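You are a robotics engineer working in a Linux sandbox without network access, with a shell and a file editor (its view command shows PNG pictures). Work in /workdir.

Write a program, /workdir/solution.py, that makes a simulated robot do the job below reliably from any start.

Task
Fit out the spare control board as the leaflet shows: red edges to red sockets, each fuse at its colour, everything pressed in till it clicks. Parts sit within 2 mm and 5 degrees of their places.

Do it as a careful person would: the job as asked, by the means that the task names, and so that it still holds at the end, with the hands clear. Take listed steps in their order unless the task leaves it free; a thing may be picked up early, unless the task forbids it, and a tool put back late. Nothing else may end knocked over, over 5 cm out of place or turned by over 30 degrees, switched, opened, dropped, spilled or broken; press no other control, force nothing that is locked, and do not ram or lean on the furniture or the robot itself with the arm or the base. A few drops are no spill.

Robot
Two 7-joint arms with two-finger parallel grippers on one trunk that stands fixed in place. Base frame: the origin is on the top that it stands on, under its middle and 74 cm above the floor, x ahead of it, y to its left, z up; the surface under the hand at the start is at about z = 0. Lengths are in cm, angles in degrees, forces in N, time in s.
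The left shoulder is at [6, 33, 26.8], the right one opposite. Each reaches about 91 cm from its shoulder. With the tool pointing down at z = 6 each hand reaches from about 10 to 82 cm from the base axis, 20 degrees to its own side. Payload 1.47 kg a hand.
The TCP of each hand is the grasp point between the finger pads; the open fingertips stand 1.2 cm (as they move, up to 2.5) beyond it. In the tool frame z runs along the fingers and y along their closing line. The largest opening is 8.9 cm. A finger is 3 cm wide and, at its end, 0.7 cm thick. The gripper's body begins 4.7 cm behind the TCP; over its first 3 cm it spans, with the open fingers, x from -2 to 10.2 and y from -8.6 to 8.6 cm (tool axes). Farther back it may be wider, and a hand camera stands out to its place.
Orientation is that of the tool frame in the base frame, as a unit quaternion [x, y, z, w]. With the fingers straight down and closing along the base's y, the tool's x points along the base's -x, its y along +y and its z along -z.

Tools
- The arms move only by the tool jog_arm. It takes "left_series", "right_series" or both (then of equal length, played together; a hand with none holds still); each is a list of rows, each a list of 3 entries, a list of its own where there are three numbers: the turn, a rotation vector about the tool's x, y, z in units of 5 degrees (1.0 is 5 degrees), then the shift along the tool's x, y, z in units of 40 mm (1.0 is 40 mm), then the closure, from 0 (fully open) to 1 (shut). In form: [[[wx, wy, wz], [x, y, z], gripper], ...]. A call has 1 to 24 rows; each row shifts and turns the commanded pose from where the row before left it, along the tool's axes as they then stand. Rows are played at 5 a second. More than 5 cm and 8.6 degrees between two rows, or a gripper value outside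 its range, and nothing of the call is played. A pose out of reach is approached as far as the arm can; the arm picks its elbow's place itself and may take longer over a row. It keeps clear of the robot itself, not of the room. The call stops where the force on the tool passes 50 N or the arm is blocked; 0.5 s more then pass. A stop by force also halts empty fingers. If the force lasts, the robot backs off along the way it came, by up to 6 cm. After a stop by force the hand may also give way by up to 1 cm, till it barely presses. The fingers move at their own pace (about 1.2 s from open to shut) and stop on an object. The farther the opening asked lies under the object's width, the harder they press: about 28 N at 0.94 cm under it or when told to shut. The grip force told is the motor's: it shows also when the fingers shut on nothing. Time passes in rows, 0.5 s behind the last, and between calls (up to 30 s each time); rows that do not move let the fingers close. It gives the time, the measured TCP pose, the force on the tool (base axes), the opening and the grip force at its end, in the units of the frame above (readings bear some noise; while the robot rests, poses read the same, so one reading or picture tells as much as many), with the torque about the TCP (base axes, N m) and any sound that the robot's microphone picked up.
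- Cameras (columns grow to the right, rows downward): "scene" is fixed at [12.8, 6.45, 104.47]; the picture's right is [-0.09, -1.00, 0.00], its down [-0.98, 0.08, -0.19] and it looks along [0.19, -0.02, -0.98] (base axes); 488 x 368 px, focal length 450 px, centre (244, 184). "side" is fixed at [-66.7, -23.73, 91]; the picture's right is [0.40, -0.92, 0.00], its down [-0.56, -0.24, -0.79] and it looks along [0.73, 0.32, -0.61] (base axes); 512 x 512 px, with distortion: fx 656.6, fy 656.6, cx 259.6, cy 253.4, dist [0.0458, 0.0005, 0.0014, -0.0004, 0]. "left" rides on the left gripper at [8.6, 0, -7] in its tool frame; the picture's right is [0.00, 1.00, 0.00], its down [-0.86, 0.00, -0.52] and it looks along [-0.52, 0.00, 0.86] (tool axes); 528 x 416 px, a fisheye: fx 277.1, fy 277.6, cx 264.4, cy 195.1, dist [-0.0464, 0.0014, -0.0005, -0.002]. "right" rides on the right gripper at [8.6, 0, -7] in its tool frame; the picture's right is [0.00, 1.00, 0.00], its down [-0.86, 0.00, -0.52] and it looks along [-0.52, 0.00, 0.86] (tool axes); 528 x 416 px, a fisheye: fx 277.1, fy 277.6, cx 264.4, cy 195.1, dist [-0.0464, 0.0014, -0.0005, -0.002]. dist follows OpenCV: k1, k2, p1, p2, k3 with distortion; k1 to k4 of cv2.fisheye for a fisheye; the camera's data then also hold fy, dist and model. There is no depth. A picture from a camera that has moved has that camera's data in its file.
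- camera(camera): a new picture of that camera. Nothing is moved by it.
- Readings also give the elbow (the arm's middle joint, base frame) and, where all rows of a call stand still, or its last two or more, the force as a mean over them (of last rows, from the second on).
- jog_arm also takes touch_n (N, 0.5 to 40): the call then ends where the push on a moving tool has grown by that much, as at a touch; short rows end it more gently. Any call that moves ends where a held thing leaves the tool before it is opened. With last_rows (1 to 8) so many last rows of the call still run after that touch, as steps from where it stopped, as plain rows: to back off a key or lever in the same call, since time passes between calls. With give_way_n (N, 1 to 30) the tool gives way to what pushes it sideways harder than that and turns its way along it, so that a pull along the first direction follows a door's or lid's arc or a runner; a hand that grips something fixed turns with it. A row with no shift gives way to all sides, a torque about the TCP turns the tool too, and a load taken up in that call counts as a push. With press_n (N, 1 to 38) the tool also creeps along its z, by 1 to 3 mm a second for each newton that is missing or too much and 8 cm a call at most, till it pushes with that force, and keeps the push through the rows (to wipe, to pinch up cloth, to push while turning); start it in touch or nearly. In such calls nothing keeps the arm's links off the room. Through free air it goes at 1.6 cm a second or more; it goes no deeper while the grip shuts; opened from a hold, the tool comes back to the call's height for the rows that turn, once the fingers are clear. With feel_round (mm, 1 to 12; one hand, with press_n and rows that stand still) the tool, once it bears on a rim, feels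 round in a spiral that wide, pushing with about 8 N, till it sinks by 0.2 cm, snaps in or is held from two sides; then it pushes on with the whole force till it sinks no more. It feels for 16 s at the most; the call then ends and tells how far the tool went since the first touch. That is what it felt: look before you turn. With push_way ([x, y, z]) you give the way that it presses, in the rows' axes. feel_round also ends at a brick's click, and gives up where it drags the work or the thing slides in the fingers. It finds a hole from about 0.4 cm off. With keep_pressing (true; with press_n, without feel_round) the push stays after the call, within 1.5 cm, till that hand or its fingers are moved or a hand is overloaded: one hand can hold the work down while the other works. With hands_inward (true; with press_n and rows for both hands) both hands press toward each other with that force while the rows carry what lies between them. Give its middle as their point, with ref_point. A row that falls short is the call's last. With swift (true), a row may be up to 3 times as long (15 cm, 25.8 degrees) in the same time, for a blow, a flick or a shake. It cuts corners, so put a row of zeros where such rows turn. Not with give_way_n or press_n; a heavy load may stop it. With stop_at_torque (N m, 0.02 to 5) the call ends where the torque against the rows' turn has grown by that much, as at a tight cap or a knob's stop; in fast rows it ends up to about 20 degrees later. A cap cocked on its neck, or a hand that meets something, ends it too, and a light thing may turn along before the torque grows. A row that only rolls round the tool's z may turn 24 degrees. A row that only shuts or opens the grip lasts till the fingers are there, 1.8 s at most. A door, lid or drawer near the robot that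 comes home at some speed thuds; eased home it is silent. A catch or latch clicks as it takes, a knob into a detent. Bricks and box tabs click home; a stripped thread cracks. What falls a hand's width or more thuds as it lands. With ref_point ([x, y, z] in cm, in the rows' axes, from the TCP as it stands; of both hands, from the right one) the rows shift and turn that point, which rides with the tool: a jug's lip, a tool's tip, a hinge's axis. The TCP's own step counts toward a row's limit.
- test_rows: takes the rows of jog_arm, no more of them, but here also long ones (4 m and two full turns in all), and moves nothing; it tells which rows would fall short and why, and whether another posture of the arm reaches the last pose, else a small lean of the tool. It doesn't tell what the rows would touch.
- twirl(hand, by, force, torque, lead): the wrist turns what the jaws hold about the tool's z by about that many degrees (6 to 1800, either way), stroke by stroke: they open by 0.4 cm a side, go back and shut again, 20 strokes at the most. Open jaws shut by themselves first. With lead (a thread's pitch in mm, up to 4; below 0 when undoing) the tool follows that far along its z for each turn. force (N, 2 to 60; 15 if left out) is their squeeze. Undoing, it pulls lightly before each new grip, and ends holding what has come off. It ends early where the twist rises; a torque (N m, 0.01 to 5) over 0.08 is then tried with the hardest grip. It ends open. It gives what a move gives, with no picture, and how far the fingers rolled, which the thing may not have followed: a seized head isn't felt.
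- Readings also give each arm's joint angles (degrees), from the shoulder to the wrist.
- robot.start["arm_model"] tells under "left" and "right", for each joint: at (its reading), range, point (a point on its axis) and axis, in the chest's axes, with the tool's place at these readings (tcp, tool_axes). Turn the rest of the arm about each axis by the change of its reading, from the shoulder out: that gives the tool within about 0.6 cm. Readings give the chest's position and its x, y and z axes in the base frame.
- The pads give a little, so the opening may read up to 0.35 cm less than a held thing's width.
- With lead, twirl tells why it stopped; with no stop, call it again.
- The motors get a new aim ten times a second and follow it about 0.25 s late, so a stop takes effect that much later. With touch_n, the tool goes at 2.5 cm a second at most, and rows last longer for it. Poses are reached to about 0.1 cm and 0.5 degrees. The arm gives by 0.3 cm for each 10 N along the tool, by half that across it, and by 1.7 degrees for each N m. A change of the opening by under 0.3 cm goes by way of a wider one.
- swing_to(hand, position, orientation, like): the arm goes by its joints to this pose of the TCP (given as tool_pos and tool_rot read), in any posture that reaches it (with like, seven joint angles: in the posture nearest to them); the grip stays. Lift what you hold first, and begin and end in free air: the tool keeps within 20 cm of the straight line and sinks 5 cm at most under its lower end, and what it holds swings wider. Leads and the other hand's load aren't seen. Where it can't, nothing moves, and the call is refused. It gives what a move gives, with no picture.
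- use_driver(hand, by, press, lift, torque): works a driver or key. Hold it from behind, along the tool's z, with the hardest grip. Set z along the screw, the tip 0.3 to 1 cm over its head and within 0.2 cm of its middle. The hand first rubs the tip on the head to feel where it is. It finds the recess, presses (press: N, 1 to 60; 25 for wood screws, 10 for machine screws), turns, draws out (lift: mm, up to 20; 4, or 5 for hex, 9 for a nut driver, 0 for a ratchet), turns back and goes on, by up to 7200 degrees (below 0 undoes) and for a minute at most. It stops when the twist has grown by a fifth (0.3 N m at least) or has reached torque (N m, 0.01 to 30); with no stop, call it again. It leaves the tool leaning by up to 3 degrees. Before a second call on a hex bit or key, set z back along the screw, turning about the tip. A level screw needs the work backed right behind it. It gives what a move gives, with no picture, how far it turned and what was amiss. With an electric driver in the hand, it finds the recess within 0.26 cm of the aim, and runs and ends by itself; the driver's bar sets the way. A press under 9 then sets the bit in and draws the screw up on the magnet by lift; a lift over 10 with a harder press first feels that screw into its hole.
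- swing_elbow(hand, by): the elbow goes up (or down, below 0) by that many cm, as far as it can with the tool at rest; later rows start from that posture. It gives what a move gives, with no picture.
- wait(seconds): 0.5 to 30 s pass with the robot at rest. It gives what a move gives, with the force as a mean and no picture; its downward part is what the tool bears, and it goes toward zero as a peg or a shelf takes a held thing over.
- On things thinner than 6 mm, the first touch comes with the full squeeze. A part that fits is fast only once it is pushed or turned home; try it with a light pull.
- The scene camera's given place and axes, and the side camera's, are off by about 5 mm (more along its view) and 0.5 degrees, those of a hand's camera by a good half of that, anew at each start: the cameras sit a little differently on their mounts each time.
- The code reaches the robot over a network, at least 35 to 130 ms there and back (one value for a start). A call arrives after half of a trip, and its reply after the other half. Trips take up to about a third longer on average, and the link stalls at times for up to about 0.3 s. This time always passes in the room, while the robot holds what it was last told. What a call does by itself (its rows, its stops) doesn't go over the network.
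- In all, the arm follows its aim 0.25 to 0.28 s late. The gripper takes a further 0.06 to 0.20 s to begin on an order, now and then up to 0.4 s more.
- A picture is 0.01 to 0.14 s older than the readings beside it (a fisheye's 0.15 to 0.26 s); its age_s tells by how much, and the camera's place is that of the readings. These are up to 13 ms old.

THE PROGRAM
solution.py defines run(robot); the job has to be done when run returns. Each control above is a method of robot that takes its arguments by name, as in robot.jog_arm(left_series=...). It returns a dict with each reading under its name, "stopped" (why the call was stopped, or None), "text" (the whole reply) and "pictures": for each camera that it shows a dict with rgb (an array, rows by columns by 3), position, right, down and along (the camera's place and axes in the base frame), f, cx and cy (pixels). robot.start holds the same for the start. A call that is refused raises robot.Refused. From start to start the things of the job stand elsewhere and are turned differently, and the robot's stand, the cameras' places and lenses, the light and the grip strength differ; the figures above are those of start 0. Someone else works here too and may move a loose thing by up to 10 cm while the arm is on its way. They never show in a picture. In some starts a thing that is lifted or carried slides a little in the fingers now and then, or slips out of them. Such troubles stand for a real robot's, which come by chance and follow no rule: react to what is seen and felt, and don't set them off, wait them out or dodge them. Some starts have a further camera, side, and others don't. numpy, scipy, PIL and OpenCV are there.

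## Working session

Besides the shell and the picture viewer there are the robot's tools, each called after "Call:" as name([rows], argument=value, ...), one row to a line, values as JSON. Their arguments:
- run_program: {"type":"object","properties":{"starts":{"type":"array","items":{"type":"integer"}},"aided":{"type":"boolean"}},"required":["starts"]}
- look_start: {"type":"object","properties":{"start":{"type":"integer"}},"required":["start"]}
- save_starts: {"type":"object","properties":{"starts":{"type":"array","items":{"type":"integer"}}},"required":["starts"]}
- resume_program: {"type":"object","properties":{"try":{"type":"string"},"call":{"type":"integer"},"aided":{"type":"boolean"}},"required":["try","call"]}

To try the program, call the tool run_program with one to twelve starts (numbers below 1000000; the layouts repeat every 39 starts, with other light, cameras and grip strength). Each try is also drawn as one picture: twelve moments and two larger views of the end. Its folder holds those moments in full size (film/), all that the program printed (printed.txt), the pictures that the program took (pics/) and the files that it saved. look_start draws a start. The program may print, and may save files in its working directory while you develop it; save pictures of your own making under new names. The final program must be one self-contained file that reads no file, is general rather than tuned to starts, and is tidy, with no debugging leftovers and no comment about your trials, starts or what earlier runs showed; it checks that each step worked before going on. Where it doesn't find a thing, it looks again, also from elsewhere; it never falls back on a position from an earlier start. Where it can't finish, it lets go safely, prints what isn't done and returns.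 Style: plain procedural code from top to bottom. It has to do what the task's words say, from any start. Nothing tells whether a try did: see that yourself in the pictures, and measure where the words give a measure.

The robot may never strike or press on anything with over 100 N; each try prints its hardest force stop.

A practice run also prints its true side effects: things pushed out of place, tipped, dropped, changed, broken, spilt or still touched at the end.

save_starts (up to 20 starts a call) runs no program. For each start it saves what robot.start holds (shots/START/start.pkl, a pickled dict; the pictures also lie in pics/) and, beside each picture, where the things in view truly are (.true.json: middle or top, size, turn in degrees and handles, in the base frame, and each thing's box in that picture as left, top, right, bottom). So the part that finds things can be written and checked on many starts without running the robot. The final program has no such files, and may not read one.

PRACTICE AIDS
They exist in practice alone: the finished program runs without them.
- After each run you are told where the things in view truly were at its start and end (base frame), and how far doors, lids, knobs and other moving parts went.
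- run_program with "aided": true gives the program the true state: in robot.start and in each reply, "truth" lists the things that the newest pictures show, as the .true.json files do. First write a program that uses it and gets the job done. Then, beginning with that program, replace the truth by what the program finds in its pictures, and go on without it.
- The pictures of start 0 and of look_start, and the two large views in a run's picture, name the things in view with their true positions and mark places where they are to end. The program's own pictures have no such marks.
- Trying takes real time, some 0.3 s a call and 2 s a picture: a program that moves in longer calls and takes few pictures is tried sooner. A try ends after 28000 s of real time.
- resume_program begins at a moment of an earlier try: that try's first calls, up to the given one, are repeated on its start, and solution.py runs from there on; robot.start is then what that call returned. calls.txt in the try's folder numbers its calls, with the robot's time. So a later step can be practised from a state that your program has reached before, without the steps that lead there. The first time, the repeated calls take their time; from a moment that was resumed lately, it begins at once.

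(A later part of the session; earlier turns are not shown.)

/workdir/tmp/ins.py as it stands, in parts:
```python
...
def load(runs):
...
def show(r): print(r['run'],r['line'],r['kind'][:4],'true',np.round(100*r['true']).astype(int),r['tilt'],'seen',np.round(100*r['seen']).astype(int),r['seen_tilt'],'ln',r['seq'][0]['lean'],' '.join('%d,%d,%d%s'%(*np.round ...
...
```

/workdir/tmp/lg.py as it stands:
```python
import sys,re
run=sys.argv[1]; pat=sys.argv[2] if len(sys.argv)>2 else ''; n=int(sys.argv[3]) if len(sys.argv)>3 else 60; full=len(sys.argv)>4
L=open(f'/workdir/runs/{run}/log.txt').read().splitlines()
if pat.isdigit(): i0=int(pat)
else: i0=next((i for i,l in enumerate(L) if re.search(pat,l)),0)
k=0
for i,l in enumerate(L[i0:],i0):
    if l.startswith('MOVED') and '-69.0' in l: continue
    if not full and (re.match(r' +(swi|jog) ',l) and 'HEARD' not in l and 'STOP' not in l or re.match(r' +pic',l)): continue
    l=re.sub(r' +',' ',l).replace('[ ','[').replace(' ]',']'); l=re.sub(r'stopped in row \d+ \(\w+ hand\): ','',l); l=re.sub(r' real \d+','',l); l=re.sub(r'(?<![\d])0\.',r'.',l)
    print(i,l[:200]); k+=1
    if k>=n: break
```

```bash
cd /workdir && python tmp/ins.py 'radio|host' 026 027 028 029; cat > tmp/i2.py <<'EOF'
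exec(open('/workdir/tmp/ins.py').read().split("if __name__")[0])
R=load(['026','027','028','029'])
for k in('axis','extruder','terminal','fan'):
    Q=[r for r in R if r['kind']==k]
    print(k,len(Q),'first-push',sum(len(r['seq'])==2 for r in Q),'seen sd',np.std([r['seen'] for r in Q],0).round(3),np.mean([r['seen'] for r in Q],0).round(3),'seen tilt',np.percentile([r['seen_tilt'] for r in Q],[50,90,100]))
    for r in Q:
        if (len(r['seq'])>2 and k in('axis','extruder')) or abs(r['seen'][0])>.09 or abs(r['true'][0])>.08 or r['tilt']>1 or r['seen_tilt']>3: show(r)
EOF
python tmp/i2.py
```

```text
027_start0 131 radi true [-1 -4  2] 0 seen [ 0 -7  1] 2 ln 17 0,-5,60 -1,-1,39 0,-4,-15!~
027_start0 175 host true [ 1  4 -2] 0 seen [-4  7  2] 2 ln 5 5,-3,72 0,10,38 -1,12,8 -1,14,-8!
027_start4 154 radi true [-4 -1  3] 0 seen [0 8 1] 2 ln 1 5,-3,76 -2,2,67 -4,5,-4!~
027_start4 285 host true [ 4  1 -3] 0 seen [-4  5  0] 0 ln 2 -4,-5,84 -7,-6,80 76,-42,91
027_start10 125 radi true [1 0 2] 0 seen [ 0 10  1] 1 ln 14 1,6,82 -2,0,56 2,-3,7!~
027_start10 163 host true [-1  0 -2] 0 seen [ 1  9 -1] 0 ln 0 4,5,93 -1,7,66 -1,-5,7!~
027_start15 125 radi true [-1 -1 -3] 1 seen [-3  2  1] 2 ln 2 0,0,71 0,3,37 3,3,-7!~
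027_start15 164 host true [1 1 3] 0 seen [ 0 -5  4] 2 ln 0 6,3,81 -8,2,45 -6,6,0!~
027_start21 127 radi true [-1  2  2] 0 seen [-2  3  1] 1 ln 16 -5,0,71 1,5,47 0,4,-6!~
027_start21 187 host true [ 1 -2 -2] 0 seen [0 3 1] 2 ln 0 0,-7,65 1,6,47 1,4,-10!~
027_start26 104 radi true [3 2 2] 0 seen [-5 -5  1] 2 ln 0 5,0,71 4,-2,48 9,-8,3!~
027_start26 140 host true [-3 -2 -2] 0 seen [ 3 -8  3] 1 ln 0 1,-3,82 3,-1,51 3,-3,1!~
027_start30 109 radi true [ 0  1 -7] 0 seen [-1  7  1] 2 ln 1 1,-5,76 4,2,46 7,3,-1!~
027_start30 289 host true [ 0 -1  7] 5 seen [3 2 3] 5 ln 12 -5,-5,77 9,2,36 11,5,2!~
027_start35 111 radi true [-1 -6  3] 0 seen [-4 -2  2] 1 ln 24 0,5,74 -1,-4,49 0,-11,4!~
027_start35 148 host true [ 1  6 -3] 0 seen [2 3 9] 3 ln 4 2,3,71 2,3,50 2,1,-1!~
027_start37 134 radi true [ 0  7 -2] 1 seen [-2  8  1] 1 ln 30 -1,0,78 4,1,38 6,10,-4!~
027_start37 172 host true [ 0 -7  2] 1 seen [-6  2  3] 1 ln 26 -1,3,74 7,4,50 6,4,-5!~
028_start3 719 radi true [-3  0 10] 1 seen [-1 -1  1] 1 ln 1 -9,-5,72 -6,2,55 -9,2,16!~
028_start3 756 host true [-3 12 -4] 0 seen [-6  4  6] 1 ln 5 2,-6,74 1,1,53 1,4,5!~
028_start4 670 radi true [3 0 0] 1 seen [1 3 1] 3 ln 1 -1,-5,73 3,-8,47 2,-7,1!~
028_start4 707 host true [-3  1 -5] 0 seen [-2  6  2] 1 ln 5 0,-4,74 0,-6,67 4,-11,2!~
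028_start6 761 radi true [-3  7 -1] 0 seen [-1 -7  1] 6 ln 15 1,3,76 0,8,52 0,7,3!~
028_start6 796 host true [-1  2 -5] 0 seen [-3  3  1] 1 ln 4 2,6,72 1,5,53 -2,-1,3!~
028_start8 740 radi true [-2 -1  0] 0 seen [-1  2  1] 0 ln 1 -6,1,71 -3,1,49 -5,5,1!~
028_start8 779 host true [-2  2  4] 1 seen [-1  4  4] 2 ln 16 0,-5,71 0,3,48 3,9,3!~
028_start9 788 radi true [ 1 11  9] 3 seen [ 1 10  1] 1 ln 10 5,1,74 0,6,37 1,9,-3!~
028_start9 829 host true [ 1 -1 -6] 0 seen [-3 -3  2] 2 ln 0 -1,2,73 3,9,49 2,14,-6!~
028_start13 624 radi true [-3  7 -2] 1 seen [-2  3  0] 0 ln 1 -2,-2,80 0,1,51 0,2,3!~
028_start13 665 host true [-1  1 -5] 0 seen [-1  1  2] 1 ln 25 -3,3,78 2,7,61 2,-2,-8!~
028_start16 637 radi true [2 2 9] 3 seen [3 2 0] 2 ln 1 2,5,82 3,13,60 2,2,12!~
028_start16 678 host true [ 2 -2 -6] 0 seen [ 7 -7  3] 1 ln 6 -1,0,76 4,1,54 4,-8,-1!~
028_start17 624 radi true [ 2  0 10] 2 seen [1 2 2] 2 ln 24 0,1,72 -1,-2,48 3,1,-19!
028_start17 659 host true [-3  2  6] 0 seen [0 5 3] 1 ln 5 -3,3,79 -3,1,49 -1,7,9!~
028_start18 618 radi true [ 2  1 -1] 0 seen [-1 -4  1] 1 ln 0 4,4,66 2,1,47 6,8,-4!~
028_start18 653 host true [ 2 -2 -6] 0 seen [-2 -9  3] 1 ln 5 1,-9,62 4,1,45 0,8,-6!~
028_start24 634 radi true [-1 10  0] 0 seen [0 1 1] 3 ln 1 -6,4,73 -4,5,58 -8,3,8!~
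028_start24 668 host true [-1 11 -5] 0 seen [2 1 4] 2 ln 6 -5,0,74 1,1,67 -2,-14,9!~
029_start6 705 radi true [-3  6 -1] 0 seen [ 1 11  0] 1 ln 26 1,-1,77 -1,-1,50 -1,-4,47 -4,-1,1!~
029_start6 744 host true [0 1 5] 1 seen [0 3 2] 1 ln 5 -1,0,72 1,7,49 2,5,48 -7,-7,17~ -7,0,2!
029_start8 688 radi true [-1  9 -1] 0 seen [-2  1  1] 2 ln 0 -3,-5,78 2,0,43 2,4,24 3,9,0!~
029_start8 753 host true [-1 11  4] 1 seen [0 8 2] 2 ln 5 0,0,69 -3,7,47 -3,6,24 -1,9,3!~
029_start15 680 radi true [-1  0 -1] 0 seen [ 0 11  1] 1 ln 25 -1,3,70 -5,7,48 -6,8,24 -7,9,2!~
029_start15 723 host true [0 0 5] 1 seen [-2  3  0] 2 ln 5 -1,-1,67 -3,2,51 -3,9,23 -3,11,1!~
029_start20 635 radi true [ 3 12 -1] 0 seen [-2  5  1] 4 ln 3 -6,2,74 5,5,52 6,1,33 5,-3,-3!~
029_start20 672 host true [ 2 -3 -5] 0 seen [4 0 0] 1 ln 5 6,0,72 3,4,52 1,5,25 9,5,-4!~
029_start22 672 radi true [ 2  0 -1] 1 seen [3 0 1] 2 ln 1 6,-1,76 -1,-4,44 -4,-8,10 -4,-11,-10!
029_start22 737 host true [-3  1 -5] 0 seen [-2 -2  1] 2 ln 5 -2,-2,73 1,5,47 0,5,46 -3,1,-4!~
029_start25 944 radi true [-2  6  9] 1 seen [ 5 -7  1] 2 ln 0 -3,-3,74 -8,-6,37 -6,-6,4!
029_start25 983 host true [-1  2  4] 1 seen [0 1 2] 2 ln 5 1,7,77 -5,7,55 -5,-3,0!~
029_start27 645 radi true [ 1 -1 -1] 0 seen [-5 -4  0] 1 ln 0 -2,3,68 4,-6,48 0,-9,24 0,-8,2!~
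029_start27 680 host true [-5  3  5] 1 seen [-3 -1  4] 2 ln 4 5,0,76 -3,8,68 3,-14,13!~
029_start29 588 radi true [-1 -2 10] 3 seen [ 1 -7  1] 0 ln 17 -6,3,84 -7,4,47 -10,1,10!
029_start29 633 host true [ 8  0 25] 7 seen [ 15 -11  14] 6 ln 1 -1,4,79 -10,1,49 -11,0,40 -2,-11,27 -7,-10,-5!
029_start31 688 radi true [-1 10 -1] 0 seen [-2  2  1] 3 ln 4 1,-7,69 3,6,44 4,5,24 3,7,-1!~
029_start31 728 host true [-2  0 -6] 0 seen [7 7 4] 4 ln 5 0,-5,70 0,-6,47 -1,1,26 -6,7,-9!~
029_start32 625 radi true [ 1 -5  9] 0 seen [ 1 -5  1] 0 ln 15 4,-3,81 2,-4,53 2,-6,20!
029_start32 677 host true [2 1 4] 1 seen [5 0 4] 1 ln 0 4,3,83 1,-3,60 -1,-4,59 5,-20,8!~
axis 96 first-push 65 seen sd [0.035 0.026 0.002] [ 0.017  0.004 -0.01 ] seen tilt [2. 3. 4.]
028_start1 107 axis true [-4  1  0] 0 seen [ 0 -1 -1] 2 ln 25 -4,-5,70 -4,3,3 -5,-2,-9!
028_start1 220 axis true [0 0 0] 0 seen [ 0  0 -1] 2 ln 3 -5,6,71 4,3,2 -4,4,-8!
028_start3 263 axis true [0 0 0] 0 seen [-2 -2 -1] 1 ln 6 2,0,78 -4,4,2 -1,7,-6!
028_start4 196 axis true [-1  0  0] 0 seen [ 3 -1 -1] 1 ln 5 -2,0,75 -4,2,3 -2,-1,-7!
028_start6 177 axis true [-4  1  0] 0 seen [ 4  3 -1] 2 ln 4 0,0,76 -1,2,79 2,-11,26!~
028_start8 162 axis true [0 2 0] 0 seen [ 4  1 -1] 1 ln 5 1,-5,73 -4,1,7 -8,-1,-4!
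028_start8 204 axis true [0 0 0] 0 seen [ 2  1 -1] 0 ln 6 3,4,71 -2,0,5 -5,2,-6!
028_start9 176 axis true [ 0 -1 -1] 0 seen [ 1 -3 -1] 2 ln 5 -5,-1,71 1,4,4 4,7,-8!
028_start9 219 axis true [0 0 0] 0 seen [-1  0 -1] 2 ln 4 -11,-4,71 -1,6,3 1,3,-10!
028_start9 290 axis true [0 0 0] 0 seen [-1 -4 -1] 2 ln 1 4,-10,64 1,-1,-1 3,5,-16!
028_start17 240 axis true [-1  0  0] 0 seen [ 2  1 -1] 1 ln 5 3,-1,75 -1,3,8 -3,-2,-2!
028_start18 111 axis true [ 0 -3  1] 0 seen [-2  0 -1] 2 ln 4 1,7,74 0,2,-1 1,0,-9!
028_start18 153 axis true [ 1 -1  0] 0 seen [ 0 -2 -1] 3 ln 4 0,0,67 1,5,-1 -2,3,-13!
028_start18 202 axis true [ 0 -1  0] 0 seen [ 3 -2 -1] 2 ln 14 -1,0,71 -4,6,-2 -1,12,-12!
028_start25 236 axis true [ 0  0 -1] 0 seen [ 3  3 -1] 3 ln 5 -4,-1,74 -2,0,1 -1,3,-12!
028_start25 277 axis true [2 0 0] 0 seen [ 5  0 -1] 3 ln 1 -2,-6,73 -4,2,11 -4,3,-1!
029_start1 108 axis true [-5  0  0] 0 seen [ 1  0 -1] 2 ln 26 5,-4,65 -6,-4,-4 -8,-2,-16!
029_start1 193 axis true [-1  0  0] 0 seen [-1  2 -1] 1 ln 6 2,2,68 -4,5,2 -2,2,-9!
029_start1 235 axis true [ 1 -1 -1] 0 seen [ 0 -1 -1] 2 ln 2 1,-3,68 -4,2,3 -7,2,-5!
029_start8 119 axis true [20  1  9] 0 seen [19  2 -1] 2 ln 5 4,-5,71 4,3,52 6,6,52 9,7,1!~
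029_start8 160 axis true [ 0  0 -1] 0 seen [-1 -3 -1] 1 ln 25 -1,2,76 -1,2,4 -3,-5,-7!
029_start8 253 axis true [ 0 -1 -1] 0 seen [ 2  1 -1] 3 ln 25 3,3,70 -4,1,5 -3,2,-3!
029_start15 286 axis true [0 0 0] 0 seen [ 3  0 -1] 2 ln 5 -7,-2,76 0,-2,5 -3,4,-7!
029_start22 228 axis true [-3  0  0] 0 seen [ 0 -2 -1] 4 ln 15 -6,1,79 1,0,4!
029_start22 264 axis true [-1  0  0] 0 seen [ 2  0 -1] 2 ln 7 -1,4,75 -3,2,9 -4,-2,2!
029_start23 211 axis true [-21  -7  -1] 0 seen [-20  -6  -1] 2 ln 13 -3,0,73 -6,-1,8!
029_start23 252 axis true [2 0 1] 0 seen [ 1  1 -1] 1 ln 5 -2,4,71 -2,-1,28 3,-7,17!
029_start25 308 axis true [-2  0  0] 0 seen [ 7  0 -1] 3 ln 15 -5,-5,64 -3,-4,6 -11,-6,-5!
029_start25 399 axis true [3 0 0] 0 seen [ 9  4 -1] 3 ln 5 -1,2,73 -8,0,2!
029_start27 188 axis true [-1  1  0] 0 seen [ 4  4 -1] 3 ln 1 6,-1,75 -1,-3,7 -7,-4,-2!
029_start29 108 axis true [ 0  0 -1] 0 seen [ 7  4 -1] 2 ln 5 -1,-2,71 -5,1,10 -9,-1,0!
029_start29 154 axis true [ 0  0 -1] 0 seen [ 2  1 -1] 1 ln 25 -5,-6,73 -6,-7,3 -4,-11,-9!
029_start29 198 axis true [1 0 0] 0 seen [2 6 0] 1 ln 24 2,-6,71 1,-1,5 5,1,-4!
029_start31 219 axis true [1 0 0] 0 seen [ 1 -2 -1] 1 ln 5 -3,0,75 2,5,9 0,1,-1!
extruder 24 first-push 20 seen sd [0.031 0.027 0.004] [ 0.015 -0.006 -0.008] seen tilt [2. 3. 4.]
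028_start9 332 extr true [0 1 0] 0 seen [-4 -1 -1] 4 ln 5 1,6,75 -1,8,28 -3,-7,-23!~
028_start24 335 extr true [0 0 0] 0 seen [-2 -5 -1] 2 ln 4 -9,1,80 0,-3,60 2,-15,4!~
029_start25 576 extr true [-1  3  0] 0 seen [ 7  1 -1] 2 ln 2 2,1,74 -1,4,9 -3,3,3!
029_start32 314 extr true [-1  9  0] 0 seen [ 0  5 -1] 3 ln 0 2,4,77 4,1,3 7,-9,-6!
terminal 23 first-push 10 seen sd [0.037 0.051 0.005] [-0.006 -0.034  0.001] seen tilt [1. 2. 2.]
fan 29 first-push 20 seen sd [0.035 0.03  0.02 ] [ 0.009 -0.008  0.046] seen tilt [0. 1. 2.]
027_start35 183 fan true [ 5  3 16] 0 seen [11  6  6] 2 ln 25 5,-7,78 4,-4,9!
```

```bash
cd /workdir && python tmp/lg.py 029_start23 184 30 f | cut -c1-170;  python tmp/lg.py 029_start29 632 3 f | cut -c1-170; python tmp/lg.py 027_start30 262 30 | cut -c1-170
```

```text
184  swi r t 269.3 [-1.5 2.02 11.5] lean 15 gap 1.07 F [.6, -.3, -.8] dq 1
185  jog r t 271.1 [-1.46 1.97 8.86] lean 14 gap 1.07 F [.9, -.9, .5]
186  pic 37 right
187  held change [-.04 .01 -.03 .17 .82 .1] slid .00 sh .74 fi .62 hue .94 lead .09 g 38 GOOD was [err -12,18,8 tilt 0/1] now [err -11,11,10 tilt 1/1]
188  over seat: tool off [-.07 -.06 2.93 .58 .49 -.17] board seen [.05 -.01 . . .01 -.03]
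189  jog r t 273.7 [-1.37 2. 7.02] lean 14 gap 1.07 F [-.4, .4, .1]
190  pic 38 right
191  held change [-. .01 -. .08 .05 .06] slid .00 sh .74 fi .60 hue .94 lead .02 g 34 GOOD was [err -13,15,8 tilt 0/1] now [err -13,14,8 tilt 0/1]
192  over seat: tool off [.05 -.02 1.02 .3 .2 -.17] board seen [.07 -. -.01 -. .02 -.08]
193  jog r t 275.9 [-1.49 2.01 6.74] lean 13 gap 1.07 F [.1, .1, .1]
194  jog r t 276.6 [-1.6 2.11 6.83] lean 13 gap 1.07 F [-.3, .2, 1.2]
195  at grasp tool off [-.03 -.03 .83 -.2 .31 -.24]
196  jog r t 279.1 [-1.45 2.09 6.06] lean 14 gap 1.07 F [-2.1, .3, -1.0] STOP touch HEARD snap
197  pushed tool off [.13 -.04 .06 -.06 -.02 -.17]
198  jog r t 280.9 [-1.56 2.22 7.12] lean 13 gap 1.07 F [-.1, .3, .3] HEARD pop
199  jog r t 281.7 [-1.54 2.03 7.09] lean 13 gap 1.07 F [1.0, -.8, -.1]
200  pic 39 right
201  held change [-. . . .03 .02 .04] slid .00 sh .70 fi .56 hue .94 lead .05 g 29 GOOD was [err -15,18,8 tilt 0/1] now [err -15,18,8 tilt 0/1]
202  over seat: tool off [-.1 .04 1.11 .02 .34 -.2] board seen [.07 -.01 . . .03 -.06]
203  jog r t 283.7 [-1.42 1.93 6.81] lean 14 gap 1.07 F [.4, -.1, .1]
204  jog r t 284.5 [-1.61 1.99 6.74] lean 13 gap 1.07 F [.2, .5, .8]
205  at grasp tool off [-.03 -. .73 -.08 .13 -.21]
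206  jog r t 286.9 [-1.65 1.98 6.09] lean 14 gap 1.07 F [.0, -.4, 3.8] HEARD snap
207  pushed tool off [-.06 -.01 .08 .33 .01 .14]
208  jog r t 288.4 [-1.55 2. 5.83] lean 14 gap 1.48 F [-1.8, -.8, .5]
209  jog r t 291.0 [-1.62 2.11 10.82] lean 14 gap 1.52 F [.6, -.5, -.2]
210  pic 40 right
211 SEATED? axis driver [-1.7 2.44 2.89] up [.03 -. 1.] [err -5,3,-3 tilt 2/0] sh .87 fi .76 hue .93 lead .68 g 79 GOOD
212  off seat .21 .00 1.8
213  jog r t 293.1 [-1.62 2.1 10.8] lean 14 gap .0 F [.1, .4, .1]
632  pic 102 right
633 SEATED? host module [-3.75 -2.71 2.99] up [-.1 -.02 1.] [err 11,-9,-10 tilt 6/7] sh .74 fi .72 hue .90 lead .69 g 484 GOOD
634  off seat .19 .14 5.6
262  held change [-.01 . .06 -.06 1.29 -.21] slid .06 sh .59 fi .53 hue .88 lead .87 g 340 GOOD was [err -8,15,21 tilt 0/1] now [err -8,11,16 tilt 1/1]
263  over seat: tool off [-.04 .04 1.02 1.07 .22 .29] board seen [-.01 -.02 . .06 .01 -.05]
266  at grasp tool off [.02 -.02 .71 -.23 -.06 -.21]
267  jog l t 385.0 [-3.92 -2.66 6.81] lean 16 gap 3.39 F [.1, .1, .4] STOP touch
268  pushed tool off [.01 -.03 .66 -.11 -.17 -.2]
270  pushed tool off [-.01 .11 .28 -1.39 -.84 -1.72]
272  pushed tool off [-.02 .22 .24 -1.51 -.72 -.82]
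277  held change [-.18 .01 .05 -.04 -3.6 -.26] slid .03 sh .69 fi .57 hue .88 lead .70 g 379 GOOD was [err -4,32,-9 tilt 1/9] now [err -4,20,-10 tilt 4/9]
278  over seat: tool off [-.01 .11 1.05 -3.94 .36 .02] board seen [-. -.04 .01 .05 .03 .01]
281  at grasp tool off [-.05 -.05 .77 .34 -.25 .01]
282  jog l t 413.1 [-3.83 -2.38 6.53] lean 12 gap 3.39 F [.3, -.7, .3] STOP touch
283  pushed tool off [.09 .02 .36 .11 .22 .08]
284  jog l t 430.2 [-3.81 -2.35 6.19] lean 11 gap 3.39 F [-1.1, .1, .9] STOP it sank and bears again, or is held from two sides HEARD snap
285  pushed tool off [.11 .05 .02 .45 .61 .5]
289 SEATED? host module [-3.87 -2.58 2.88] up [-.01 -.09 1.] [err -1,-6,-13 tilt 5/5] sh .80 fi .74 hue .90 lead .62 g 598 GOOD
290  off seat .04 .03 5.5
291 PLAN fan bridge [7.55 12.94 2.01] up [-. -. 1.] [err -9,5,-2 tilt 0/0] FIT left cost .65 grip 1,1 bite .98 tip [-.03 . 2.01] lean 2 -> 2 to [-1.5 2.5 1.58]
299  refit fan bridge [7.56 12.96 1.99] up [-. . 1.] [err -8,8,-4 tilt 0/0] moved [.02 . -.02 .29 .11 -.1] sh .93 fi .84 hue .85 lead .00 g 3648 GOOD
302  refit fan bridge [7.56 12.96 2.] up [-. . 1.] [err -8,7,-3 tilt 0/0] moved [-. . .01 .15 -.03 -.] sh .88 fi .83 hue .86 lead .00 g 3328 GOOD
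304  at grasp tool off [.03 .01 -.06 -.07 -.07 -.09]
311  held change [-. .03 .01 .54 .36 .07] slid .04 sh .86 fi .78 hue .87 lead .00 g 2964 GOOD was [err -1,7,-3 tilt 0/0] now [err -2,2,-4 tilt 1/0]
312  over seat: tool off [-.03 -.03 2.8 .87 -.36 -.09] board seen [. -.03 .01 -.02 -.02 -.02]
315  held change [-. .01 -. -.15 -.04 -.03] slid .01 sh .83 fi .77 hue .87 lead .00 g 2418 GOOD was [err -8,-2,6 tilt 0/0] now [err -8,-2,6 tilt 0/0]
316  over seat: tool off [-.05 -.02 1.09 .04 .02 .43] board seen [-.02 -.01 .02 -.02 -.01 -.01]
319  at grasp tool off [-.03 -.03 .79 -.01 -.11 -.17]
320  jog l t 467.9 [-1.5 2.5 6.05] lean 2 gap 4.14 F [-.7, .9, .2] STOP touch HEARD snap
321  pushed tool off [.02 -.06 .09 .07 -.19 -.17]
325 SEATED? fan bridge [-1.54 2.48 3.63] up [. . 1.] [err -8,-1,-9 tilt 0/0] sh .87 fi .76 hue .84 lead .00 g 1798 GOOD
326  off seat .05 .06 .1
```

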